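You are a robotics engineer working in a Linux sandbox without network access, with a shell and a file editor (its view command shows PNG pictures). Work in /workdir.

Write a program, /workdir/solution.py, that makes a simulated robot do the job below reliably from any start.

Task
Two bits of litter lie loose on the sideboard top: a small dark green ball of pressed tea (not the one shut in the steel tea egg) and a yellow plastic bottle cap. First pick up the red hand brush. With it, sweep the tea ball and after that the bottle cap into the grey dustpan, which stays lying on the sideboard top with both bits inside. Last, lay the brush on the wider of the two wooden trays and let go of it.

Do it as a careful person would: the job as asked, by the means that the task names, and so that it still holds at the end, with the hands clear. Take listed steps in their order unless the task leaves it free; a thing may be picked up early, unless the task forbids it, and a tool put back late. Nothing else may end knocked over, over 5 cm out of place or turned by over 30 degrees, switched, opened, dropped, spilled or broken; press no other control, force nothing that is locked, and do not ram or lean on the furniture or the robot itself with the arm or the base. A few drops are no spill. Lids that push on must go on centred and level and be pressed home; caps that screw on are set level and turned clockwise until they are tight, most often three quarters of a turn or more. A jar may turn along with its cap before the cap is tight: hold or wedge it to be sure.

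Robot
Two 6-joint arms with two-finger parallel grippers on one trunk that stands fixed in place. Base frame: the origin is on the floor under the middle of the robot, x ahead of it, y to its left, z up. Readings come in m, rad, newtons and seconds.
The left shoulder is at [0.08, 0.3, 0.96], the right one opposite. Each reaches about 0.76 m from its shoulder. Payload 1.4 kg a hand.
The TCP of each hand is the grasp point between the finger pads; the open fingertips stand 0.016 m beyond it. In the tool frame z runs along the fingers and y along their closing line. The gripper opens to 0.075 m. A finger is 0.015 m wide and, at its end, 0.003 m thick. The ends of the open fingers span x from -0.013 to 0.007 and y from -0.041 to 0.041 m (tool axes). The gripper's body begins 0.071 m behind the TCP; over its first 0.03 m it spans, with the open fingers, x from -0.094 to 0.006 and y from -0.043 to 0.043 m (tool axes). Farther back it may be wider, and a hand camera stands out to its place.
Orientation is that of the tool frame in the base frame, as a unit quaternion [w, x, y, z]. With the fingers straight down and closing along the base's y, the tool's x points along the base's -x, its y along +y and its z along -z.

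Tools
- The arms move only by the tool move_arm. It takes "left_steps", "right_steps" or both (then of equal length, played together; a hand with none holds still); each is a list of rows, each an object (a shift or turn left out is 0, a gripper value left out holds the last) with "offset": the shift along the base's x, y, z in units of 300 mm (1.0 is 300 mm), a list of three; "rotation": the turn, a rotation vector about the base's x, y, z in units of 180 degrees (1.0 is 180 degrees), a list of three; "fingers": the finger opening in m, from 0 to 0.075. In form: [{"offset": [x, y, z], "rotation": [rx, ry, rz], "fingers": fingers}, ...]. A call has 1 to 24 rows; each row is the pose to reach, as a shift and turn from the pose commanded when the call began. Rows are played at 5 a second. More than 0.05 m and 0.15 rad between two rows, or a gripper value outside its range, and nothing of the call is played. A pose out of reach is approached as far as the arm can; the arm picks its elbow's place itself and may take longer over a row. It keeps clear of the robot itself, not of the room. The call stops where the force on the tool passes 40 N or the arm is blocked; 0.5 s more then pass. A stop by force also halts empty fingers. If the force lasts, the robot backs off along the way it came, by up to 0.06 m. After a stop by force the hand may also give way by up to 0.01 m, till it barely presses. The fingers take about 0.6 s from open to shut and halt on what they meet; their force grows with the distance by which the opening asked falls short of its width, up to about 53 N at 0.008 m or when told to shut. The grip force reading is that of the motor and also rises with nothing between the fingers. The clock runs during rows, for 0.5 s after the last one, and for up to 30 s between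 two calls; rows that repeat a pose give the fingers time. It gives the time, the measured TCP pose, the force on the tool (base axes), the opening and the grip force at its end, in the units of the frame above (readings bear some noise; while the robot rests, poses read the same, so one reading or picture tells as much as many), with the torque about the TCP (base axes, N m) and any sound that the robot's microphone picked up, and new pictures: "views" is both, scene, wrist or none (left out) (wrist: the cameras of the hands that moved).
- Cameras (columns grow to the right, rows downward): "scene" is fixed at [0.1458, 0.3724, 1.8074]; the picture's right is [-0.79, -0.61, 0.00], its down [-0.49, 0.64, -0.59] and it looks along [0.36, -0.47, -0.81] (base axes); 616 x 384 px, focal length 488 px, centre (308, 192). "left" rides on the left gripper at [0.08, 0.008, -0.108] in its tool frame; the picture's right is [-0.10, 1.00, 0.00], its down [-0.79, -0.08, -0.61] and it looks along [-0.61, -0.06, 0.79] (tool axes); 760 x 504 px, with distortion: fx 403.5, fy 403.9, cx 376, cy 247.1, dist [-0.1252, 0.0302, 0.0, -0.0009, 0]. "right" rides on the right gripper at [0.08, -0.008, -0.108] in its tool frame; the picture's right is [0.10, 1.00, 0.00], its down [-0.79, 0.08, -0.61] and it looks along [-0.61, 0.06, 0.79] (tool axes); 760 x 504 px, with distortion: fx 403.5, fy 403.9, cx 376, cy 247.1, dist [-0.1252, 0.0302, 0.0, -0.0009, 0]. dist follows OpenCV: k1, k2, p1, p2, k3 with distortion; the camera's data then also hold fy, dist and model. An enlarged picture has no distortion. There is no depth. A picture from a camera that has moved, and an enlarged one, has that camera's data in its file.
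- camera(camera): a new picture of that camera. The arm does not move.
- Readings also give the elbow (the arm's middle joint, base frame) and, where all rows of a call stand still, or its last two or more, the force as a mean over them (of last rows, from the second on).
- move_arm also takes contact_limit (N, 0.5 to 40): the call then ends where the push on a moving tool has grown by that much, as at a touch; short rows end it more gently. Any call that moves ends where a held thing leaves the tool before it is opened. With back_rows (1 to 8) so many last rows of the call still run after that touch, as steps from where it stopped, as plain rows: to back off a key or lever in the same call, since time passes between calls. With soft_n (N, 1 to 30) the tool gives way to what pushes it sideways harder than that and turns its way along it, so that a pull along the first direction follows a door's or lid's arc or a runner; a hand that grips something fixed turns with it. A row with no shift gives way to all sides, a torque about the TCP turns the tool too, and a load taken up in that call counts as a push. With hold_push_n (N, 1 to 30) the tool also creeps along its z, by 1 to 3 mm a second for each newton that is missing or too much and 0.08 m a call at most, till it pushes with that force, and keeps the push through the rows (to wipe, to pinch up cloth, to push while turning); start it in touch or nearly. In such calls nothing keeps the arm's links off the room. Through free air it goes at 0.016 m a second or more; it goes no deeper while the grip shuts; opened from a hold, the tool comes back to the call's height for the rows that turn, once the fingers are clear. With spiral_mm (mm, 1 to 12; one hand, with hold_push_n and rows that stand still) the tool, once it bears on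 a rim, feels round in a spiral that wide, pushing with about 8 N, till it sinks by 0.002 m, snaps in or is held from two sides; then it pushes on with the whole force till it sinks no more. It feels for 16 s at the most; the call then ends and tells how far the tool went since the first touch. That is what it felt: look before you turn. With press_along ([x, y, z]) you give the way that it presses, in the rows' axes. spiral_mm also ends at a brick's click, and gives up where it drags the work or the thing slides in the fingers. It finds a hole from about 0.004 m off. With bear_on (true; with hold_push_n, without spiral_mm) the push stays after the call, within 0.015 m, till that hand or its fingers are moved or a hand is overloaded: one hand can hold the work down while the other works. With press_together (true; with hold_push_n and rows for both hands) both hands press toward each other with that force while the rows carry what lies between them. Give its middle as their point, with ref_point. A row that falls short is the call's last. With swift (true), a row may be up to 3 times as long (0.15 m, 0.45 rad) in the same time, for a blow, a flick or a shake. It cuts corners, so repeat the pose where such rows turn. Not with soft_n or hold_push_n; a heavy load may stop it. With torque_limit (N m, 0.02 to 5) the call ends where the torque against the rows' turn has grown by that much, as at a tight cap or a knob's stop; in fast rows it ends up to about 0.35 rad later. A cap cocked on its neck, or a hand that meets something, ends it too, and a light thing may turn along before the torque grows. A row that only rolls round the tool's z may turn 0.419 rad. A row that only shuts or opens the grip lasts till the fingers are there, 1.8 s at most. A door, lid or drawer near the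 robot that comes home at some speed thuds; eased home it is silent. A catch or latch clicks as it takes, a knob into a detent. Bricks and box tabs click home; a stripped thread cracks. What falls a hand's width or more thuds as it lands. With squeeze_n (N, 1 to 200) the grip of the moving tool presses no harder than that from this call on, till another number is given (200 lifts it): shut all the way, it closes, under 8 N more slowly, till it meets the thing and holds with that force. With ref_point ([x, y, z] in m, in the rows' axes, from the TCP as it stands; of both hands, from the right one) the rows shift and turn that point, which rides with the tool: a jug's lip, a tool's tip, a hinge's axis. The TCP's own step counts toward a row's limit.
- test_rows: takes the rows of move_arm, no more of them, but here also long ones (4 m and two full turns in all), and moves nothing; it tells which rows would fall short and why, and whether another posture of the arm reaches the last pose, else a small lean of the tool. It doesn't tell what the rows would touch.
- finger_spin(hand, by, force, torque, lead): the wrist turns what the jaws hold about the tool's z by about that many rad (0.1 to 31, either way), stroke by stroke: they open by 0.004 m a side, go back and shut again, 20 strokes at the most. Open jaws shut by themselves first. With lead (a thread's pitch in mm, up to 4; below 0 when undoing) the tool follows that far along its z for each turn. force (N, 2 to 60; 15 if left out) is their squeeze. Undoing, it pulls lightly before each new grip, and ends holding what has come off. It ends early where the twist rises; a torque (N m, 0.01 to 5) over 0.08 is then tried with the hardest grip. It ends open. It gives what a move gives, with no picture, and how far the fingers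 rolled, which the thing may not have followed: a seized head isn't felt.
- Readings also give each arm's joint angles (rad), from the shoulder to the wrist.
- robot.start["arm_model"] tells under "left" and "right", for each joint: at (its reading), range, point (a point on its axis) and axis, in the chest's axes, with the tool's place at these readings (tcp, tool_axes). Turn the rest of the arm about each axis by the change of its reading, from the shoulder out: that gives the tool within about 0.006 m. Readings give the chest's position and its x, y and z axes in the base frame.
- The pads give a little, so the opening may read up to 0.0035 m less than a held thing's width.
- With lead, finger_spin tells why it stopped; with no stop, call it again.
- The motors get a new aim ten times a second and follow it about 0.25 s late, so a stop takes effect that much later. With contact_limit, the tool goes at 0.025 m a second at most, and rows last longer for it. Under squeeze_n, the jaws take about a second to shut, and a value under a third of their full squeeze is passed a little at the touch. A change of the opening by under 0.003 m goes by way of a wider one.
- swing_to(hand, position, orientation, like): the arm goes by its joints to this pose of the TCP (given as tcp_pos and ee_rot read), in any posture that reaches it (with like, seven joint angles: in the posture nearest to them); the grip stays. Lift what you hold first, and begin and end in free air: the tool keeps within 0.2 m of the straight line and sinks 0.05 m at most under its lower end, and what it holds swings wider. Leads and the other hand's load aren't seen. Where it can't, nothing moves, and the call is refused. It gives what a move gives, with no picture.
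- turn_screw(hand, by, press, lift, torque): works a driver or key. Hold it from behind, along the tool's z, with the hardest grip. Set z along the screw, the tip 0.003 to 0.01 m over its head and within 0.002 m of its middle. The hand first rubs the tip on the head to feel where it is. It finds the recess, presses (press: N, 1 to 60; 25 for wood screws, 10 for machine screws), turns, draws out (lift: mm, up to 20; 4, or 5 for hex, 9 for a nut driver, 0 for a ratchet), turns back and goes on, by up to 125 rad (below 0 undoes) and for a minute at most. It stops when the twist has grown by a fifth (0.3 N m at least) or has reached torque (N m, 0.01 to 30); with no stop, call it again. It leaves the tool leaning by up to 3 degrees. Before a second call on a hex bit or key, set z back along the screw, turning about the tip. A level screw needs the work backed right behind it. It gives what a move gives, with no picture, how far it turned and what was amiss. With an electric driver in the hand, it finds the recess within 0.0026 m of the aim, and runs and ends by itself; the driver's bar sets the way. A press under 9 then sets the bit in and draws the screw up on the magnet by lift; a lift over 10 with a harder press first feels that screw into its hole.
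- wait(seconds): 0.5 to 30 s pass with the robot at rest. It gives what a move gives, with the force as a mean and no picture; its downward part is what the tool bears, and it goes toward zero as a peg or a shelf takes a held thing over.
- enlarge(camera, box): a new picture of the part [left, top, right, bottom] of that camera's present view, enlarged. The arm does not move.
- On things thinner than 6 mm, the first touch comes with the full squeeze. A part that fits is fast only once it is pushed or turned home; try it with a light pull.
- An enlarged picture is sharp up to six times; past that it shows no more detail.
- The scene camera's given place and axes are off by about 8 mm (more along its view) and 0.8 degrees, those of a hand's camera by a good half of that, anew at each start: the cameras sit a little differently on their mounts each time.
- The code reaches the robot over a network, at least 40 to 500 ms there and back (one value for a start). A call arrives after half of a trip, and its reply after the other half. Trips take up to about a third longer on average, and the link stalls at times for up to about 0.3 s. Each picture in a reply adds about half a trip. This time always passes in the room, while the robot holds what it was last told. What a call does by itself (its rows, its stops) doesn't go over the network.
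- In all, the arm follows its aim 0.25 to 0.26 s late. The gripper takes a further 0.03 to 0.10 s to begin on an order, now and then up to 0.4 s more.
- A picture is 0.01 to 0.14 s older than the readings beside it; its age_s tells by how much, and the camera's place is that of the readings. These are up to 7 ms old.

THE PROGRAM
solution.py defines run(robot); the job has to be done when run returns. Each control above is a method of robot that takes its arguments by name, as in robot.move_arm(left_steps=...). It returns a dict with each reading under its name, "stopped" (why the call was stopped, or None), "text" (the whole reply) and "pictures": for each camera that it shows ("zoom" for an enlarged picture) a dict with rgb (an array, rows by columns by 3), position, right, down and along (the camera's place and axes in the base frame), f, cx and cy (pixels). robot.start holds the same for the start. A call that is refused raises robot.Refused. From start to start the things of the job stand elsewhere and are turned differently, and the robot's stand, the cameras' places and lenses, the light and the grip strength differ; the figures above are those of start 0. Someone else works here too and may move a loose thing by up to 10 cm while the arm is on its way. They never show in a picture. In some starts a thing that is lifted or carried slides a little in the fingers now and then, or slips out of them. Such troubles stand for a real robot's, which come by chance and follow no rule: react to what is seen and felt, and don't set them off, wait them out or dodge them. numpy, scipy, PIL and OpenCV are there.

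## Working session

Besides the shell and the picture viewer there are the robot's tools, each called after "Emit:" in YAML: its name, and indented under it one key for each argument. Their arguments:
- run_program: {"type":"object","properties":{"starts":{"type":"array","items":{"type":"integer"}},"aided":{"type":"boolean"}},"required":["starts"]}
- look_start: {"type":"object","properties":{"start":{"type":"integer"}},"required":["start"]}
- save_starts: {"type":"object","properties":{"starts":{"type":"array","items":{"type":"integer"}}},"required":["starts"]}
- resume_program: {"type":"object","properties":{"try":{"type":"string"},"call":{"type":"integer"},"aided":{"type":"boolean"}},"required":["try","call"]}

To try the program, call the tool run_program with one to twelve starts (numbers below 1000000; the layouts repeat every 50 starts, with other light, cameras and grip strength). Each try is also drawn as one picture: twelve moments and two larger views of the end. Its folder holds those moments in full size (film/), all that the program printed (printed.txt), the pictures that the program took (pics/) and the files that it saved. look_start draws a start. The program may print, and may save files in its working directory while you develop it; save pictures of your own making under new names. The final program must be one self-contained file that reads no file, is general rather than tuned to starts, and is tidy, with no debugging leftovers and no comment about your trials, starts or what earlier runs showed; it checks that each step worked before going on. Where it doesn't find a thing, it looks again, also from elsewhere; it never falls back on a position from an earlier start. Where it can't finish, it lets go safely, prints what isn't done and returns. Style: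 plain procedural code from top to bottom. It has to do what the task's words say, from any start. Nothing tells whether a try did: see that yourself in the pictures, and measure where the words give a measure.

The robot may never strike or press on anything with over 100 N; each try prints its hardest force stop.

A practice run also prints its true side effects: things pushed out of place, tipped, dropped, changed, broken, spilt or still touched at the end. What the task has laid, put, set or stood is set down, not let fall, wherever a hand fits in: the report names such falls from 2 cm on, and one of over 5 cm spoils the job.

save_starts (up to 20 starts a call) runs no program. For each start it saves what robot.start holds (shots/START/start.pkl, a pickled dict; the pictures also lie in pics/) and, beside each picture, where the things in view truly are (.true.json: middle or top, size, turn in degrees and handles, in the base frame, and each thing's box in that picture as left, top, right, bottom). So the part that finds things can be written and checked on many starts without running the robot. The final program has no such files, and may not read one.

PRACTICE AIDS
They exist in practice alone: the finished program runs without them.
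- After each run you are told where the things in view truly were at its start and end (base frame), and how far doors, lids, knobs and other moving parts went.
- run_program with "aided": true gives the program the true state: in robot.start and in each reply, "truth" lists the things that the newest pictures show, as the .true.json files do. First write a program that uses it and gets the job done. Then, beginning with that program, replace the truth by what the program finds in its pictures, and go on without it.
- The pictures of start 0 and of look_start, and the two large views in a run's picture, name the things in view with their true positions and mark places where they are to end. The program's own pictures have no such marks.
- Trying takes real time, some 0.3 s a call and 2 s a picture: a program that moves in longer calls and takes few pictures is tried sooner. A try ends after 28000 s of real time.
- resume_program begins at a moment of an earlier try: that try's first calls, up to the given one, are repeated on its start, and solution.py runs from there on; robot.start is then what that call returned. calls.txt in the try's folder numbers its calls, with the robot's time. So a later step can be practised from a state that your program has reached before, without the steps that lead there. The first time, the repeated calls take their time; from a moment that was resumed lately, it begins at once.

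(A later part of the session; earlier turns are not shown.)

```bash
cd /workdir; ls; ls dev src; wc -l src/*.py
```

```text
__pycache__
core.py
dbg.py
dbg2.py
dev
exp.py
exp2.py
exp3.py
final.py
kin.py
pics
queue.txt
runs
shots
solution.py
src
start0
vis.py
dev:
a.jpg
a.png
an.py
b.jpg
build.sh
cal.pkl
cal.py
cams0.pkl
col.py
core_old.py
d1.py
d2.py
d3.py
d3b.py
d4.py
d5.py
d6.py
data.py
drop.py
e1.py
final_039.py
final_045.py
final_046.py
fit.py
g1.py
g2.py
g3.py
g4.py
g5.py
g6.py
geom.py
geom2.py
lay.py
lip.py
m0.jpg
m1.jpg
m2.jpg
m3.jpg
mk.py
mock.py
mont.py
ortho.py
p1.py
p2.py
p3.py
rc.py
ref010_start56.png
ref011_start122.png
ref011_start18.png
ref011_start4.png
ref011_start51.png
reg.py
reg1.py
reg2.pkl
reg2.py
rv.py
sp.py
src_040
src_044
stiff.py
sub.py
summ.py
t1.py
t2.py
t3.py
t4.py
t5.py
t6.py
t7.py
t8.py
tips.py
traced.py
x1.py
x2.py

src:
a_head.py
b_geom.py
c_vision.py
d_motion.py
e_survey.py
f_plan.py
g_brush.py
h_pan.py
i_run.py
   79 src/a_head.py
  251 src/b_geom.py
  203 src/c_vision.py
  125 src/d_motion.py
  114 src/e_survey.py
  247 src/f_plan.py
  127 src/g_brush.py
  143 src/h_pan.py
   80 src/i_run.py
 1369 total
```

```bash
cd /workdir; cat src/a_head.py src/b_geom.py src/c_vision.py
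```

```text
"""Sweep the tea ball, then the bottle cap, into the dustpan; lay the brush on the wide tray.

The left hand works the brush while the right hand steadies the dustpan by its back wall.
The arms' readings are off, so arms and cameras are first calibrated against each other on
the leaf pattern of the sideboard top. Poses are 4 x 4 matrices in the base frame; a "place"
is (x, y, yaw) on the sideboard top. Lengths are in metres, angles in radians.
"""
import cv2
import numpy as np
from scipy.optimize import least_squares
from scipy.spatial.transform import Rotation

TOP = 0.85                      # height of the sideboard top

# The arms.
SIDE = {"left": 1, "right": -1}
UPPER_ARM, FOREARM, WRIST, ELBOW_BEND = 0.264, 0.2522, 0.074, 0.2405
WRIST_TO_TCP = np.array([0.044, 0, 0.1665])
JOINT_LOW = np.array([-2.5, -1.5, 0.56, -1.49, -1.49, -2.02])
JOINT_HIGH = np.array([2.5, 2.0, 3.0, 1.49, 1.49, 2.02])
STIFFNESS = np.array([100, 100, 100, 13, 13, 13])               # N m / rad
FRICTION_LAG = np.array([0.004, 0.011, 0.011, 0.012, 0.006, 0.003])
SAG = np.array([0, 0.0006, 0.0003, 0.004, 0.003, 0])            # rad / N m, unseen by the motors
HAND_WEIGHT = 15.0
SLACK = 0.02                    # how far short a hand may fall of a pose in free air

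# Expected size of the errors: the scene camera's mount, then for each arm its joint offsets,
# the mount of its foot and the mount of its camera.
ARM_ERRORS = np.repeat([0.012, 0.05, 0.003, 0.003, 0.002, 0.005], 3)
ERRORS = np.r_[np.repeat([0.006, 0.01], 3), ARM_ERRORS, ARM_ERRORS]
ARM_PART = {"left": slice(6, 24), "right": slice(24, 42)}

# Where to look: circles (centre, radius) to enlarge, and hand poses (x, y, height, yaw, tilt, lean).
SCENE_CIRCLES = [((0.6, 0.22), 0.29), ((0.58, -0.3), 0.26), ((0.55, -0.02), 0.19)]
LOOKOUTS = {"right": [(0.44, -0.42, 0.15, 0.0, 0.3, 0.0), (0.42, -0.2, 0.15, 0.3, 0.0, 0.0),
                      (0.48, -0.1, 0.15, 1.3, 0.0, 0.0), (0.5, -0.05, 0.18, 0.5, 0.3, -0.3),
                      (0.42, -0.08, 0.14, 0.4, 0.45, 0.3), (0.45, -0.05, 0.15, -0.6, 0.0, 0.0)],
            "left": [(0.4, 0.25, 0.15, 0.0, 0.0, 0.0), (0.42, 0.0, 0.15, 0.3, 0.1, 0.0),
                     (0.38, 0.02, 0.14, -0.1, 0.55, 0.0), (0.42, -0.08, 0.15, -0.3, 0.4, -0.3),
                     (0.45, 0.05, 0.15, -0.4, 0.2, 0.35), (0.5, 0.12, 0.15, -1.57, 0.3, 0.0),
                     (0.45, 0.28, 0.15, -1.4, 0.5, 0.0)]}
# For further looks: places to take the left and the right hand over.
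SECOND_LOOKOUTS = [((0.42, 0.1, -0.5), (0.48, -0.38, 0.0)), ((0.4, -0.03, 0.1), (0.3, -0.55, -0.3)),
                   ((0.38, 0.3, 0.2), (0.42, -0.22, 0.0)), ((0.45, 0.18, -1.3), (0.45, -0.52, 0.9))]

# The brush, from the point of the top under its middle, with x toward its head. Its red parts
# are given by cross-sections (x, half width, bottom, top).
BRUSH_PARTS = [[(-0.0165, 0.0165, 0.045, 0.062), (0.107, 0.0166, 0.045, 0.062), (0.1375, 0.013, 0.047, 0.0603)],
               [(-0.1425, 0.0084, 0.0648, 0.0733), (-0.1325, 0.0101, 0.0605, 0.076), (-0.07, 0.0105, 0.0542, 0.0733),
                (0.005, 0.011, 0.051, 0.064)]]
HANDLE_HEIGHT = 0.063
BRUSH_WEIGHT = 2.2
FALLEN_ROLL, FALLEN_HEIGHT = 1.55, 0.017        # how it rests when it has fallen on its side
BRISTLES = np.linspace([-0.006, 0, 0], [0.134, 0, 0], 9)
SWEEP_GRIP = (-0.075, 0.0, 0.65)                # x on the handle, yaw and tilt of the hand
TURN_GRIP = -0.055                              # x on the handle for turning the brush round

# The dustpan, from the middle of its lip's edge, with x out of its mouth.
PAN_LIP, PAN_DEPTH, PAN_HANDLE, PAN_HALF, PAN_HEIGHT = 0.047, 0.218, 0.343, 0.1235, 0.048
PAN_FLOOR = ([-0.01, 0.045, 0.09], [0, 0.006, 0.004])          # depths into it, and heights there
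PINCH_HEIGHT = PAN_HEIGHT - 0.01
PAN_YAWS = (0.7, 1.8)           # the ways its mouth may face for the left hand to sweep into it

TRAYS = {"wide tray": (0.15, 0.094), "narrow tray": (0.15, 0.07)}       # half length, half width
TRAY_RIM, TRAY_FLOOR = 0.018, 0.008
BIT_RADIUS = {"tea ball": 0.013, "bottle cap": 0.016}

# What each thing covers of the top, as rounded boxes (x from, x to, y from, y to, radius).
FOOTPRINTS = {"tea ball": [(0, 0, 0, 0, BIT_RADIUS["tea ball"])],
              "bottle cap": [(0, 0, 0, 0, BIT_RADIUS["bottle cap"])],
              "wide tray": [(-0.056, 0.056, 0, 0, 0.095)], "narrow tray": [(-0.08, 0.08, 0, 0, 0.072)],
              "dustpan": [(-PAN_DEPTH, 0, -PAN_HALF, PAN_HALF, 0), (-PAN_HANDLE, -PAN_DEPTH, 0, 0, 0.013)],
              "walls": [(-PAN_DEPTH, 0, y, y, 0) for y in (PAN_HALF, -PAN_HALF)]}

PUSH_GAP = 0.022                # from the brush's axis to the middle of the bit that it pushes
RUN_UP = 0.025                  # the brush comes down this far before it meets a bit
INSIDE = 0.075                  # bits are swept at least this far past the lip's edge
SKEW = {"tea ball": 0.45, "bottle cap": 0.2}    # how far from square a stroke may cross the lip
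FLICK = 0.1                     # the cap's rim catches on the lip unless it gathers speed over this distance


class Trouble(Exception):
    """A step cannot be done."""


class Interrupted(Exception):
    """A move was stopped on its way."""


# ---------------------------------------------------------------- poses and arm geometry

def pose(shift=(0, 0, 0), turn=(0, 0, 0)):
    matrix = np.eye(4)
    matrix[:3, :3] = cv2.Rodrigues(np.array(turn, float))[0]
    matrix[:3, 3] = shift
    return matrix


def turn_of(matrix):
    return Rotation.from_matrix(matrix[:3, :3]).as_rotvec()


def on_top(place, height=0.0):
    """The pose of a place, or the poses of an array of places."""
    x, y, yaw = np.moveaxis(np.asarray(place, float), -1, 0)
    matrix = np.zeros(x.shape + (4, 4)) + np.eye(4)
    matrix[..., 0, 0] = matrix[..., 1, 1] = np.cos(yaw)
    matrix[..., 1, 0], matrix[..., 0, 1] = np.sin(yaw), -np.sin(yaw)
    matrix[..., 0, 3], matrix[..., 1, 3], matrix[..., 2, 3] = x, y, TOP + height
    return matrix


def place_of(matrix):
    return np.stack([matrix[..., 0, 3], matrix[..., 1, 3], np.arctan2(matrix[..., 1, 0], matrix[..., 0, 0])], -1)


def roll_of(matrix):
    return np.arctan2(matrix[2, 1], matrix[2, 2])


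def apply(matrix, points):
    return np.atleast_2d(points) @ np.swapaxes(matrix[..., :3, :3], -1, -2) + matrix[..., None, :3, 3]


def seen_from(place, points):
    """Points (x, y) of the top in the axes of a place, or of each of an array of places."""
    place = np.asarray(place)[..., None, :]
    dx, dy = np.moveaxis(np.atleast_2d(points)[..., :2] - place[..., :2], -1, 0)
    cos, sin = np.cos(place[..., 2]), np.sin(place[..., 2])
    return cos * dx + sin * dy, cos * dy - sin * dx


def wrap(angle):
    return (angle + np.pi) % (2 * np.pi) - np.pi


def combinations(*values):
    return np.stack(np.meshgrid(*values, indexing="ij"), -1).reshape(-1, len(values))


def arm_frames(hand, joints):
    """The frames of the six joints and, last, of the TCP."""
    links = [([0.06, 0.3 * SIDE[hand], 0.96], [0, 0, joints[0]]),
             ([0.02, 0, 0], [0, joints[1], 0]),
             ([0, 0, UPPER_ARM], [0, joints[2] - ELBOW_BEND, 0]),
             ([0, 0, FOREARM], [0, joints[3] + ELBOW_BEND, 0]),
             ([0, 0, WRIST], [-joints[4], 0, 0]),
             ([0, 0, 0], [0, 0, joints[5]]),
             (WRIST_TO_TCP, [0, 0, 0])]
    frames = [np.eye(4)]
    for shift, turn in links:
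        frames.append(frames[-1] @ pose(shift, turn))
    return np.array(frames[1:])


def arm_joints(hand, tool):
    """The joint angles for a tool pose, or for an array of poses; out of reach the elbow is overstretched."""
    wrist = tool[..., :3, 3] - tool[..., :3, :3] @ WRIST_TO_TCP - [0.06, 0.3 * SIDE[hand], 0.96]
    yaw = np.arctan2(wrist[..., 1], wrist[..., 0])
    cos, sin = np.cos(yaw)[..., None], np.sin(yaw)[..., None]
    outward = cos * tool[..., 0, :3] + sin * tool[..., 1, :3]
    sideways = cos * tool[..., 1, :3] - sin * tool[..., 0, :3]
    pitch = np.arctan2(outward[..., 2], tool[..., 2, 2]) % (2 * np.pi)
    ahead = np.hypot(wrist[..., 0], wrist[..., 1]) - 0.02 - WRIST * np.sin(pitch)
    above = wrist[..., 2] - WRIST * np.cos(pitch)
    stretch = (ahead ** 2 + above ** 2 - UPPER_ARM ** 2 - FOREARM ** 2) / (2 * UPPER_ARM * FOREARM)
    bend = np.arccos(np.clip(stretch, -1, 1)) - np.maximum(stretch - 1, 0)
    shoulder = np.arctan2(ahead, above) - np.arctan2(FOREARM * np.sin(bend), UPPER_ARM + FOREARM * np.cos(bend))
    elbow = bend + ELBOW_BEND
    return np.stack([yaw, shoulder, elbow, pitch - shoulder - elbow, np.arcsin(np.clip(sideways[..., 2], -1, 1)),
                     np.arctan2(sideways[..., 0], sideways[..., 1])], -1)


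def torques(frames, point, force):
    """The joint torques made by a force (base axes) at a point given in the tool frame."""
    axes = np.array([frame[:3, axis] for frame, axis in zip(frames, (2, 1, 1, 1, 0, 2))])
    axes[4] *= -1
    return np.sum(np.cross(apply(frames[-1], point) - frames[:6, :3, 3], force) * axes, 1)


def sag(hand, joints):
    return SAG * torques(arm_frames(hand, joints), [-0.04, 0, -0.115], [0, 0, -HAND_WEIGHT])


def read_pose(reply, hand):
    turn = Rotation.from_quat(np.roll(reply[hand + "_ee_rot"], -1)).as_rotvec()
    return pose(reply[hand + "_tcp_pos"], turn)


def true_tool(errors, hand, sagged_joints):
    arm = errors[ARM_PART[hand]]
    foot = np.array([0.06, 0.3 * SIDE[hand], 0.9])
    return pose(foot + arm[6:9], arm[9:12]) @ pose(-foot) @ arm_frames(hand, sagged_joints + arm[:6])[-1]


def joints_for(errors, hand, tool):
    """The joint readings at which the tool truly has this pose, sag aside."""
    arm = errors[ARM_PART[hand]]
    foot = np.array([0.06, 0.3 * SIDE[hand], 0.9])
    return arm_joints(hand, pose(foot, -arm[9:12]) @ pose(-foot - arm[6:9]) @ tool) - arm[:6]


def joint_room(errors, hand, tool):
    """How far the joints stay from their ends at a pose; below zero it is out of reach."""
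    joints = joints_for(errors, hand, tool)
    return np.minimum(joints - JOINT_LOW, JOINT_HIGH - joints).min(-1)


def within_limits(joints):
    """The nearest joint angles inside the limits; a straight arm is drawn back along itself."""
    too_straight = max(0, JOINT_LOW[2] - joints[2])
    return np.clip(joints + too_straight * np.array([0, -0.5, 1, -0.5, 0, 0]), JOINT_LOW, JOINT_HIGH)


def hand_pose(point, yaw=0.0, tilt=0.0, lean=0.0):
    """Fingers down at a point, then tilted to point ahead, leant sideways and turned by yaw."""
    return pose(point, [0, 0, yaw]) @ pose(turn=[lean, 0, 0]) @ pose(turn=[0, np.pi - tilt, 0])


# ---------------------------------------------------------------- cameras and calibration

def make_view(reply, name, picture):
    """A picture with its lens and its camera's pose as read (of a hand camera: in the tool frame)."""
    camera = pose(picture["position"])
    axes = np.column_stack([picture["right"], picture["down"], picture["along"]])
    camera[:3, :3] = Rotation.from_matrix(axes).as_matrix()
    view = {"name": name, "rgb": picture["rgb"], "mount": camera,
            "dist": np.array(picture.get("dist", np.zeros(5)), float),
            "lens": np.array([[picture["f"], 0, picture["cx"] - 0.5],
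                              [0, picture.get("fy", picture["f"]), picture["cy"] - 0.5], [0, 0, 1]])}
    if name in SIDE:
        joints = arm_joints(name, read_pose(reply, name))
        view["mount"] = np.linalg.inv(arm_frames(name, joints)[-1]) @ camera
        view["joints"] = joints + sag(name, joints)
    return view


def true_camera(errors, view):
    if view["name"] == "scene":
        return view["mount"] @ pose(errors[:3], errors[3:6])
    arm = errors[ARM_PART[view["name"]]]
    return true_tool(errors, view["name"], view["joints"]) @ view["mount"] @ pose(arm[12:15], arm[15:18])


def project(view, camera, points):
    """The pixels at which a camera with this pose sees points."""
    local = (points - camera[:3, 3]) @ camera[:3, :3]
    flat = local[..., :2] / np.maximum(local[..., 2:], 1e-3)
    radius2 = np.minimum(np.sum(flat * flat, -1, keepdims=True), 2.5)
    k1, k2, p1, p2, k3 = view["dist"]
    skew = np.array([p2, p1])
    scale = 1 + radius2 * (k1 + radius2 * (k2 + radius2 * k3)) + 2 * (np.clip(flat, -2, 2) @ skew)[..., None]
    return (flat * scale + radius2 * skew) * np.diag(view["lens"])[:2] + view["lens"][:2, 2]


def sample(view, image, points, outside=0.0):
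    """An image's values at a two-dimensional array of points."""
    pixels = project(view, view["camera"], points).astype(np.float32)
    return cv2.remap(image, pixels, None, cv2.INTER_LINEAR, borderValue=(outside,) * 3)


def top_grid(step, height=0.0, x=(0.3, 0.85), y=(-0.62, 0.46)):
    xs, ys = np.arange(*x, step), np.arange(*y, step)
    return combinations(xs, ys, [TOP + height]).reshape(len(xs), len(ys), 3)


def leaf_pattern(view, grid):
    """The top seen from above, as red over blue, in which the painted leaves stand out."""
    rgb = cv2.GaussianBlur(sample(view, view["rgb"].astype(np.float32), grid, np.nan), (0, 0), 1.0) + 6
    return np.log(rgb[..., 0] / rgb[..., 2])


def match_leaves(view, grid, mosaic, reach, half):
    """Points of the scene camera's mosaic and the pixels where a hand's picture shows the same."""
    pattern = leaf_pattern(view, grid)
    step, edge = grid[1, 0, 0] - grid[0, 0, 0], reach + half
    found, expected = [], []
    for i in range(edge, grid.shape[0] - edge, 12):
        for j in range(edge, grid.shape[1] - edge, 12):
            patch = pattern[i - half:i + half + 1, j - half:j + half + 1]
            if not patch.std() > 0.15:
                continue
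            fit = cv2.matchTemplate(mosaic[i - edge:i + edge + 1, j - edge:j + edge + 1], patch, cv2.TM_CCOEFF_NORMED)
            _, best, _, (b, a) = cv2.minMaxLoc(fit)
            if best < 0.85 or min(a, b) < 3 or max(a, b) > 2 * reach - 3:
                continue
            around = fit[a - 3:a + 4, b - 3:b + 4]
            if max(around[::6].max(), around[:, ::6].max()) > best - 0.05:
                continue
            before, after = around[[2, 3], [3, 2]], around[[4, 3], [3, 4]]
            peak = np.array([a, b]) - reach + 0.5 * (before - after) / (before + after - 2 * best - 1e-9)
            found.append(grid[i, j] + np.r_[peak * step, 0])
            expected.append(grid[i, j])
    return np.reshape(found, (-1, 3)), project(view, view["camera"], np.reshape(expected, (-1, 3)))


def register(view, grid, mosaic):
    """The matches between a hand's picture and the mosaic that agree on one camera pose, or None."""
    view = dict(view)
    for reach, half in ((50, 20), (12, 14), (5, 12)):
        points, pixels = match_leaves(view, grid, mosaic, reach, half)
        if len(points) < 8:
            return None

        def misfit(change):
            camera = view["camera"] @ pose(change[:3], change[3:])
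            return np.r_[(project(view, camera, points) - pixels).ravel(), change[:3] / 0.02, change[3:] / 0.1]

        fit = least_squares(misfit, np.zeros(6), loss="soft_l1", f_scale=2)
        fit = least_squares(misfit, fit.x, loss="cauchy", f_scale=1.5)
        view["camera"] = view["camera"] @ pose(fit.x[:3], fit.x[3:])
    good = np.flatnonzero(np.linalg.norm(fit.fun[:-6].reshape(-1, 2), axis=1) < 2)
    if len(good) < max(20, 0.7 * len(points)):
        return None
    good = good[np.linspace(0, len(good) - 1, 20).astype(int)]
    return points[good], pixels[good]


def fit_errors(errors, scene, matches):
    """The errors of arms and cameras under which all matched pictures agree on the top."""
    def misfit(scaled):
        eye = true_camera(scaled * ERRORS, scene)
        parts = [scaled]
        for view, points, pixels in matches:
            rays = apply(eye @ np.linalg.inv(scene["mount"]), points) - eye[:3, 3]
            on_plane = eye[:3, 3] + rays * (TOP - eye[2, 3]) / rays[:, 2:]
            parts.append((project(view, true_camera(scaled * ERRORS, view), on_plane) - pixels).ravel() / 5)
        return np.concatenate(parts)

    return least_squares(misfit, errors / ERRORS, loss="soft_l1", f_scale=3, max_nfev=12).x * ERRORS


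# ---------------------------------------------------------------- finding things in views

def ramp(values, zero, one):
    return np.clip((values - zero) / (one - zero), 0, 1)


def teal_of(views):
    """The colour that the top's paint has in one camera's views."""
    grid = top_grid(0.01, 0, (0.4, 0.72), (-0.1, 0.3))
    rgb = np.concatenate([sample(view, view["rgb"], grid).reshape(-1, 3) for view in views]).astype(np.float32)
    red, green, blue = rgb.T
    return np.median(rgb[(green > red) & (blue > 0.65 * green) & (green > 15)], axis=0)


def add_colours(view, teal):
    """Give a view one image for each thing, telling how like that thing each pixel is."""
    rgb = cv2.GaussianBlur(view["rgb"].astype(np.float32), (0, 0), 1.0)
    red, green, blue = np.moveaxis(np.log(rgb / teal + 0.05), -1, 0)
    redness, yellowness = red - green, green - blue
    view["brush"] = ramp(redness, 0.3, 0.6) * ramp(0.45 * redness - yellowness, 0.05, 0.25) * ramp(red, 0.1, 0.6)
    grey = ramp(abs(redness - 0.2), 0.15, 0.08) * ramp(yellowness, 0.15, 0.06) * ramp(green, 1.25, 1.0)
    view["dustpan"] = grey * (0.6 + 0.4 * ramp(green, 0, 0.5))
    view["tray"] = ramp(red, 0.3, 1.0) * ramp(yellowness, 0.6, 0.9) * ramp(redness, 0.45, 0.6)
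    lit, shaded = ramp(green, 0.6, 0.9) * ramp(yellowness, 0.45, 0.75), ramp(yellowness + green - 2 * redness, 0.4, 0.8)
    view["bottle cap"] = np.maximum(lit, shaded * ramp(green, -0.3, 0)) * ramp(abs(redness - 0.4), 0.2, 0.14)
    view["tea ball"] = (ramp(abs(yellowness - redness - 0.38), 0.28, 0.12) * ramp(abs(redness - 0.12), 0.2, 0.1)
                        * ramp(abs(green - 0.3), 0.7, 0.3))
    view["wood"] = ramp(yellowness, 0.3, 0.7)


def find_bit(views, name, centre, reach, front_edge):
    """The place, within reach of a centre, of the spot of a bit's colour and size that the views show best."""
    grid = top_grid(0.002, 0.009, (front_edge - 0.04, front_edge + 0.44), (-0.6, 0.35))
    distance = 0.002 * np.hypot(*np.mgrid[-16:17, -16:17])
    core, ring = distance < 0.65 * BIT_RADIUS[name], abs(distance - 1.9 * BIT_RADIUS[name]) < 0.002
    kernel = (core / core.sum() - ring / ring.sum()).astype(np.float32)
    scores = np.array([cv2.filter2D(sample(view, view[name], grid), -1, kernel) for view in views])
    scores *= ((np.linalg.norm(grid[..., :2] - centre[:2], axis=-1) < reach)
               & (abs(grid[..., 0] - front_edge - 0.2) < 0.195))
    scores = np.maximum(scores, 0) ** 4
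    total = scores.sum(0)
    DBG['s']=scores.max((1,2))**.25
    if total.max() < 0.55 ** 4:
        return None
    best = grid.reshape(-1, 3)[total.argmax()]
    steepness = [(view["camera"][2, 3] - TOP) / np.linalg.norm(view["camera"][:3, 3] - best) for view in views]
    weights = np.tensordot(np.power(steepness, 4), scores, 1) * (np.linalg.norm(grid - best, axis=-1) < 0.03)
    return np.r_[np.tensordot(weights, grid[..., :2], 2) / weights.sum(), 0]


def edges_along(corners, spacing=0.02):
    """Points along a line that has a thing on its left, and the ways out of the thing there."""
    points, ways = [], []
    for start, end in zip(np.array(corners[:-1]), np.array(corners[1:])):
        length = np.linalg.norm((end - start)[:2])
        count = int(length / spacing) + 1
        points += [start + (end - start) * (k + 0.5) / count for k in range(count)]
        ways += [np.cross(end - start, [0, 0, 1]) / length] * count
    return np.stack([points, ways], 1)


def tray_outline(name, count=32):
    angles = np.linspace(0, 2 * np.pi, count + 1)
    circle = np.c_[np.cos(angles), np.sin(angles)]
    return np.c_[np.sign(circle) * abs(circle) ** 0.7 * TRAYS[name], np.full(count + 1, TRAY_RIM)]


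def edges_of(name):
    if name in TRAYS:
        return edges_along(tray_outline(name), 0.1)
    if name in ("brush", "fallen brush"):
        half = [(-0.142, 0.012, 0.067), (-0.025, 0.012, 0.059), (-0.015, 0.019, 0.053), (0.138, 0.018, 0.053)]
        half = half if name == "brush" else [(x, 0.012, 0.02) for x, _, _ in half]
        return edges_along(half[:1] + [(x, -y, z) for x, y, z in half] + half[::-1])
    half = [(-PAN_HANDLE, 0.013, 0.054), (-PAN_DEPTH, 0.013, 0.048), (-PAN_DEPTH, PAN_HALF, PAN_HEIGHT),
            (-0.165, PAN_HALF, PAN_HEIGHT), (-PAN_LIP, PAN_HALF, 0.018)]
    foot = [(0, PAN_HALF, 0), (-PAN_DEPTH, PAN_HALF, 0), (-PAN_DEPTH, -PAN_HALF, 0),
            (0, -PAN_HALF, 0), (0, PAN_HALF, 0)]
    return np.concatenate([*(edges_along(line, 0.03) for line in ([(x, -y, z) for x, y, z in half], half[::-1], foot)),
                           edges_along([(-PAN_LIP, -0.11, 0.007), (-PAN_LIP, 0.11, 0.007)], 0.016)])


def edge_contrast(views, name, places, gap):
    """For each place and view, how much more the inside of a thing's outline is like it than the outside."""
    edges = edges_of(name)
    pairs = np.concatenate([edges[:, 0] - gap * edges[:, 1], edges[:, 0] + gap * edges[:, 1]])
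    points = apply(on_top(places), pairs)
    colour = name.split()[-1]
    signs = np.repeat([1, -1], len(edges)) / len(edges)
    return np.array([sample(view, view[colour], points) @ signs for view in views]).T


def find_outline(views, name, centre, nearest, farthest):
    """The place, so far from a centre, where the outline of the brush, the dustpan or a tray fits best."""
    edges, step = edges_of(name), 0.005
    grid = top_grid(step, edges[:, 0, 2].mean(), (0.15, 1.1), (-0.75, 0.65))
    colour = name.split()[-1]
    above = [cv2.blur(sample(view, view[colour], grid), (3, 3)) for view in views]
    distance = np.linalg.norm(grid[..., :2] - centre[:2], axis=-1)
    allowed, guesses = (nearest <= distance) & (distance <= farthest), []
    for yaw in np.arange(-np.pi, np.pi, 0.1):
        kernel = np.zeros((161, 161), np.float32)
        for sign in (1, -1):
            cells = apply(on_top([0, 0, yaw]), edges[:, 0] - sign * 0.012 * edges[:, 1]) / step + 80.5
            np.add.at(kernel, tuple(cells[:, :2].astype(int).T), sign)
        scores = sum(np.maximum(cv2.filter2D(image, -1, kernel, borderType=cv2.BORDER_CONSTANT), 0) ** 2
                     for image in above)
        guesses.append(np.r_[grid[allowed][np.argmax(scores[allowed]), :2], yaw])
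    places = np.array(guesses)
    for gap, kept in ((0.016, 64), (0.012, 16), (0.008, 8), (0.005, 2), (0.003, 1), (0.002, 1)):
        steps = combinations(*[np.linspace(-gap, gap, 5)] * 3) * [1, 1, 5]
        places = (places[:kept, None] + steps).reshape(-1, 3)
        scores = edge_contrast(views, name, places, max(gap, 0.003))
        places = places[np.argsort(-np.sum(scores * abs(scores), 1))]
    DBG['s']=edge_contrast(views, name, places[:1], 0.006)[0]
    return places[0] if edge_contrast(views, name, places[:1], 0.006).max() > 0.25 else None


def brush_corners():
    """The corners of each red part, with its long edges bevelled."""
    return [np.array([(x, side * y, z) for x, half, low, high in part for side in (1, -1)
                      for y, z in ((half - 0.004, low), (half, low + 0.004),
                                   (half, high - 0.004), (half - 0.004, high))])
            for part in BRUSH_PARTS]


def outside(pixels, corners):
    """How far pixels lie outside the convex hull of some corners."""
    hull = corners[cv2.convexHull(corners.astype(np.float32), returnPoints=False)[:, 0]]
    sides = np.roll(hull, -1, 0) - hull
    normals = sides[:, ::-1] * [1, -1] / (np.linalg.norm(sides, axis=1, keepdims=True) + 1e-9)
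    return np.max(pixels @ normals.T - np.sum(hull * normals, 1), axis=1)


def red_outline(view, brush):
    """Pixels on the outline of the red near a guess of the brush, but not in the bays that gloss makes."""
    box = combinations(np.linspace(-0.16, 0.16, 17), [-0.035, 0.035], [0.015, 0.105])
    corners = project(view, view["camera"], apply(brush, box))
    near = np.zeros(view["brush"].shape, np.uint8)
    corners = corners[abs(corners - view["lens"][:2, 2]).max(1) < 1.3 * view["lens"][0, 0]]
    if len(corners):
        cv2.fillConvexPoly(near, cv2.convexHull(corners.astype(np.int32)), 1)
    red = cv2.morphologyEx(near * (view["brush"] > 0.5), cv2.MORPH_OPEN, np.ones((3, 3)))
    lines = [line[:, 0] for line in cv2.findContours(red, cv2.RETR_EXTERNAL, cv2.CHAIN_APPROX_NONE)[0]
             if cv2.contourArea(line) > 150]
    if not lines:
        return []
    pixels = np.concatenate(lines)
    pixels = pixels[(outside(pixels, pixels) > -6) & np.all((pixels > 0) & (pixels + 1 < red.shape[::-1]), axis=1)]
    return pixels[::len(pixels) // 150 + 1]


def fit_brush(views, brush, doubt, pivot=(0, 0, HANDLE_HEIGHT), pitches=(0,)):
    """Fit a guess of the brush's pose to its red outline, beginning at each of some pitches; doubt is the likely
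    shift and turn about a point of the handle. Returns the pose and how many pixels agree with it."""
    head, handle = brush_corners()
    outlines = [(view, pixels) for view in views if len(pixels := red_outline(view, brush))]

    def moved(change):
        return brush @ pose(pivot + change[:3] * doubt[:3], change[3:6] * doubt[3:]) @ pose(np.negative(pivot))

    def misfit(change):
        guess, misses = moved(change), [4 * change]
        for (view, pixels), shift in zip(outlines, change[6:].reshape(-1, 2)):
            distances = np.linalg.norm(apply(brush, [[0.1, 0, 0.06], [-0.13, 0, 0.06]]) - view["camera"][:3, 3], axis=1)
            off_head, off_handle = (outside(pixels + 0.002 * view["lens"][0, 0] * shift,
                                            project(view, view["camera"], apply(guess, part)))
                                    for part in (head, handle))
            blur = 1 + 0.0006 * view["lens"][0, 0] / np.interp(off_head - off_handle, [-5, 5], distances)
            miss = np.minimum(off_head, off_handle) / blur
            misses.append(np.where(miss > 0, 1.5, -1) * np.sqrt(np.log1p(miss ** 2)))
        return np.concatenate(misses)

    count = 6 + 2 * len(outlines)
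    fits = [least_squares(misfit, np.eye(count)[4] * pitch / doubt[4], max_nfev=20) for pitch in pitches]
    fit = min(fits, key=lambda fit: fit.cost)
    return moved(fit.x), np.sum(abs(fit.fun[count:]) < 0.8)


def find_brush(views, centre, reach):
    """The pose of the brush as it stands on its bristles or lies on its side."""
    doubt, fits = np.array([[0.02, 0.02, 0.001], [0.005, 0.005, 0.1]]), []
    on_sides = [pose([0, side * HANDLE_HEIGHT, FALLEN_HEIGHT], [side * FALLEN_ROLL, 0, 0]) for side in (1, -1)]
    for name, postures, likelihood in (("brush", [pose()], 1), ("fallen brush", on_sides, 0.9)):
        place = find_outline(views, name, centre, 0, reach)
        if place is not None:
            views = [views[best] for best in np.argsort(-edge_contrast(views, name, place[None], 0.006)[0])[:3]]
            for flip, posture in [(flip, posture) for flip in (0, np.pi) for posture in postures]:
                guess = on_top(place + [0, 0, flip]) @ posture
                brush, agreeing = fit_brush(views, guess, np.ravel(doubt @ abs(posture[:3, :3])))
                fits.append((brush, likelihood * agreeing))
    DBG['fits']=[f[1] for f in fits]
    return max([(None, 60)] + fits, key=lambda fit: fit[1])[0]


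def find_front_edge(views):
    """The x at which the top's wooden front rim begins."""
    grid = top_grid(0.002, 0, (0.2, 0.6), (-0.3, 0.3))
    wood = np.sum([np.median(sample(view, view["wood"], grid), axis=1) for view in views], axis=0)
    return grid[np.argmax(np.correlate(wood, [-1] * 5 + [1] * 10 + [-1] * 5)) + 5, 0, 0]
DBG={}
```

```bash
cd /workdir; cat src/d_motion.py src/e_survey.py
```

```text
# ---------------------------------------------------------------- moving

def joints_now(job, hand):
    return arm_joints(hand, read_pose(job["reply"], hand))


def tool_now(job, hand):
    joints = joints_now(job, hand)
    return true_tool(job["errors"], hand, joints + sag(hand, joints))


def joints_wanted(job, hand, tool):
    joints = joints_for(job["errors"], hand, tool)
    return within_limits(joints - sag(hand, joints))


def take_stock(job):
    """Make both arms' commanded poses known ones, by commanding the poses that they have."""
    for hand in SIDE:
        joints = within_limits(joints_now(job, hand))
        tool = arm_frames(hand, joints)[-1]
        quaternion = np.roll(Rotation.from_matrix(tool[:3, :3]).as_quat(), 1).tolist()
        try:
            job["reply"] = job["robot"].swing_to(hand=hand, position=tool[:3, 3].tolist(), orientation=quaternion)
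        except job["robot"].Refused as refusal:
            print("Going on from the readings:", refusal)
        job["command"][hand], job["aim"][hand] = joints, tool_now(job, hand)


def play(job, hand, commands, fingers=None, **options):
    """Command a series of joint angles."""
    fine = [job["command"][hand]]
    for command in map(within_limits, commands):
        change = np.linalg.inv(arm_frames(hand, fine[-1])[-1]) @ arm_frames(hand, command)[-1]
        size = max(np.linalg.norm(change[:3, 3]) / 0.04, np.linalg.norm(turn_of(change)) / 0.12)
        count = int(size / 3.7 if "swift" in options else max(size, abs(command - fine[-1]).max() / 0.15))
        fine += list(np.linspace(fine[-1], command, count + 2)[1:])
    for first in range(1, len(fine), 24):
        start = arm_frames(hand, job["command"][hand])[-1]
        rows = []
        for command in fine[first:first + 24]:
            tool = arm_frames(hand, command)[-1]
            rows.append({"offset": ((tool[:3, 3] - start[:3, 3]) / 0.3).tolist(),
                         "rotation": (turn_of(tool @ np.linalg.inv(start)) / np.pi).tolist()})
        if fingers is not None:
            rows[0]["fingers"] = fingers
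        reply = job["robot"].move_arm(**{hand + "_steps": rows}, **options)
        job["reply"], job["command"][hand] = reply, command
        if reply["stopped"] or "out of reach" in reply["text"]:
            take_stock(job)
            raise Interrupted(reply["stopped"] or "a pose was out of reach")


def follow(job, hand, tools, fingers=None, trim=0.0, **options):
    """Take the tool through true poses, leading the soft joints by their friction and their loads."""
    before, lag, commands = joints_wanted(job, hand, job["aim"][hand]), job["lag"][hand], []
    for tool in tools:
        joints = joints_wanted(job, hand, tool)
        lag = np.clip(lag + 4 * (joints - before), -FRICTION_LAG, FRICTION_LAG)
        load = sum(torques(arm_frames(hand, joints), point, force) for point, force in job["efforts"][hand])
        commands.append(joints + lag + load / STIFFNESS + trim)
        before = joints
    job["aim"][hand], job["lag"][hand] = tools[-1], lag
    play(job, hand, commands, fingers, **options)


def between(start, end, step, pivot=(0, 0, 0)):
    """Poses that ease from start to end, turning by yaw, lean and tilt while a point of the tool goes straight."""
    ends = []
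    for tool in (start, end):
        yaw, lean, pitch = Rotation.from_matrix(tool[:3, :3]).as_euler("ZXY")
        ends.append(np.r_[apply(tool, pivot)[0], yaw, wrap(np.pi - pitch), lean])
    way = ends[1] - ends[0]
    count = int(max(np.linalg.norm(way[:3]), 0.3 * np.linalg.norm(way[3:])) / step)
    shares = np.cumsum([0.5] + [1] * count + [0.5]) / (count + 1)
    return [hand_pose(values[:3], *values[3:]) @ pose(np.negative(pivot)) for values in ends[0] + np.outer(shares, way)]


def glide(job, hand, tool, step=0.03, fingers=None):
    follow(job, hand, between(job["aim"][hand], tool, step), fingers)


def hop(job, hand, tool, fingers=None):
    """Go to a pose, first rising to its height."""
    above = raised(job["aim"][hand], max(0, tool[2, 3] - job["aim"][hand][2, 3]))
    follow(job, hand, between(job["aim"][hand], above, 0.02) + between(above, tool, 0.03), fingers)


def rest(job, hand, rows=2, fingers=None, **options):
    play(job, hand, [job["command"][hand]] * rows, fingers, **options)


def calm(job, hand):
    """Hold still until the soft arm has stopped swaying."""
    for _ in range(4):
        before = tool_now(job, hand)
        rest(job, hand, 1)
        if np.linalg.norm((tool_now(job, hand) - before)[:3, 3]) < 0.002:
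            return


def settle(job, hand):
    """Nudge the joints until their readings show the free tool at its aim."""
    wanted = joints_wanted(job, hand, job["aim"][hand])
    for _ in range(3):
        joints = joints_now(job, hand)
        miss = np.linalg.inv(arm_frames(hand, wanted)[-1]) @ arm_frames(hand, joints)[-1]
        if np.linalg.norm(miss[:3, 3]) < 0.003 and np.linalg.norm(turn_of(miss)) < 0.015:
            return
        play(job, hand, [job["command"][hand] + wanted - joints] * 2)


def raised(tool, height):
    return pose([0, 0, height]) @ tool


def creep(job, hand, tools):
    """Go through poses one by one, making up at each for what the joints missed at the last."""
    trim = np.zeros(6)
    for tool in tools:
        trim = 0.85 * trim + 0.7 * (joints_wanted(job, hand, job["aim"][hand]) - joints_now(job, hand))
        DBG['trim']=trim
        follow(job, hand, [tool], trim=np.clip(trim, -3 / STIFFNESS, 3 / STIFFNESS))


# ---------------------------------------------------------------- looking

def photo(job, name, centre=None, radius=None):
    """A new view; the scene camera's can be enlarged to a circle on the top."""
    if centre is None:
        picture = job["robot"].camera(camera=name)["pictures"][name]
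    else:
        angles = np.arange(12) * np.pi / 6
        ring = np.c_[centre[0] + radius * np.cos(angles), centre[1] + radius * np.sin(angles), [TOP, TOP + 0.06] * 6]
        size = np.array(job["scene"]["rgb"].shape[1::-1])
        pixels = np.clip(project(job["scene"], job["scene"]["camera"], ring), 0, size)
        span = size * max(1 / 6, np.max(np.ptp(pixels, axis=0) / size))
        corner = np.clip((pixels.min(0) + pixels.max(0) - span) / 2, 0, size - span)
        box = np.r_[corner, corner + span].round().astype(int).tolist()
        picture = job["robot"].enlarge(camera=name, box=box)["pictures"]["zoom"]
    view = make_view(job["reply"], name, picture)
    view["camera"] = true_camera(job["errors"], view)
    if "teal" in job:
        add_colours(view, job["teal"][name])
    return view


def park(job, hand):
    hop(job, hand, hand_pose([0.2, 0.53 * SIDE[hand], TOP + 0.15], 0.95 * SIDE[hand]))


def calibrate(job):
    """Match the hands' pictures of the top to the scene camera's. Returns all the views taken."""
    for hand in SIDE:
        park(job, hand)
    take_stock(job)
    job["scene"] = photo(job, "scene")
    views = [job["scene"]] + [photo(job, "scene", *circle) for circle in SCENE_CIRCLES]
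    grid = top_grid(0.001)
    mosaic = np.zeros(grid.shape[:2], np.float32)
    for view in views:
        pattern = leaf_pattern(view, grid)
        mosaic = np.where(np.isnan(pattern), mosaic, pattern)
    matches = []
    for hand in ("right", "left"):
        for x, y, height, *angles in LOOKOUTS[hand]:
            glide(job, hand, hand_pose([x, y, TOP + height], *angles))
            calm(job, hand)
            views.append(photo(job, hand))
            match = register(views[-1], grid, mosaic)
            if match:
                matches.append((views[-1], *match))
        park(job, hand)
    job["errors"] = fit_errors(job["errors"], job["scene"], matches)
    for view in views:
        view["camera"] = true_camera(job["errors"], view)
    job["teal"] = {name: teal_of([view for view in views if view["name"] == name]) for name in ("scene", *SIDE)}
    for view in views:
        add_colours(view, job["teal"][view["name"]])
    for hand in SIDE:
        job["aim"][hand] = tool_now(job, hand)
    return views[1:]


def spot(job, views, name, reach):
    """Note where the views show a thing, within reach of its last place; False if they do not."""
    last = job["places"].get(name, np.array([0.55, 0, 0]))
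    if name in BIT_RADIUS:
        place = find_bit(views, name, last, reach, job["front edge"])
    elif name == "brush":
        brush = find_brush(views, last, reach)
        place = None if brush is None else place_of(brush)
        job["brush"] = job.get("brush") if brush is None else brush
    elif name == "narrow tray" and name not in job["places"]:
        place = find_outline(views, name, job["places"]["wide tray"], 0.16, 0.7)
    else:
        place = find_outline(views, name, last, 0, reach)
    if place is not None:
        job["places"][name] = place
    return place is not None


def views_of(job, centre, radius):
    calm(job, "left")
    return [photo(job, "scene", centre, radius), photo(job, "left"), photo(job, "right")]


def look(job, *names):
    """Find things anew; for those that do not show, take the hands elsewhere and look again."""
    bare_hand = handle_grip(0, 0, 0.4)
    for count, (left, right) in enumerate([(None, None)] + SECOND_LOOKOUTS):
        if right and job["pinch"] is None:
            hop(job, "right", on_top(right, 0.09) @ bare_hand)
        if left:
            hop(job, "left", on_top(left, 0.08) @ (bare_hand if job["grip"] is None else job["grip"]))
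        middles = [apply(on_top(job["places"].get(name, (0.55, 0, 0))), [-0.14 * (name == "dustpan"), 0, 0])[0]
                   for name in names]
        centre = np.mean(middles, axis=0)
        radius = max(np.linalg.norm(middle - centre) + (0.14 if name in BIT_RADIUS else 0.25)
                     for name, middle in zip(names, middles))
        views = views_of(job, centre, radius + 0.04 * count)
        names = [name for name in names
                 if not spot(job, views, name, 0.15 * (count + 1) if name in job["places"] else 0.55)]
        if not names:
            return
    raise Trouble("cannot find the " + " or the ".join(names))


def survey(job):
    """Calibrate and find all the things of the job."""
    views = calibrate(job)
    job["front edge"] = find_front_edge(views)
    missing = [name for name in ("brush", "dustpan", "wide tray", *BIT_RADIUS) if not spot(job, views, name, 0.55)]
    if missing:
        look(job, *missing)
    spot(job, views, "narrow tray", 0.7)
    return True
```

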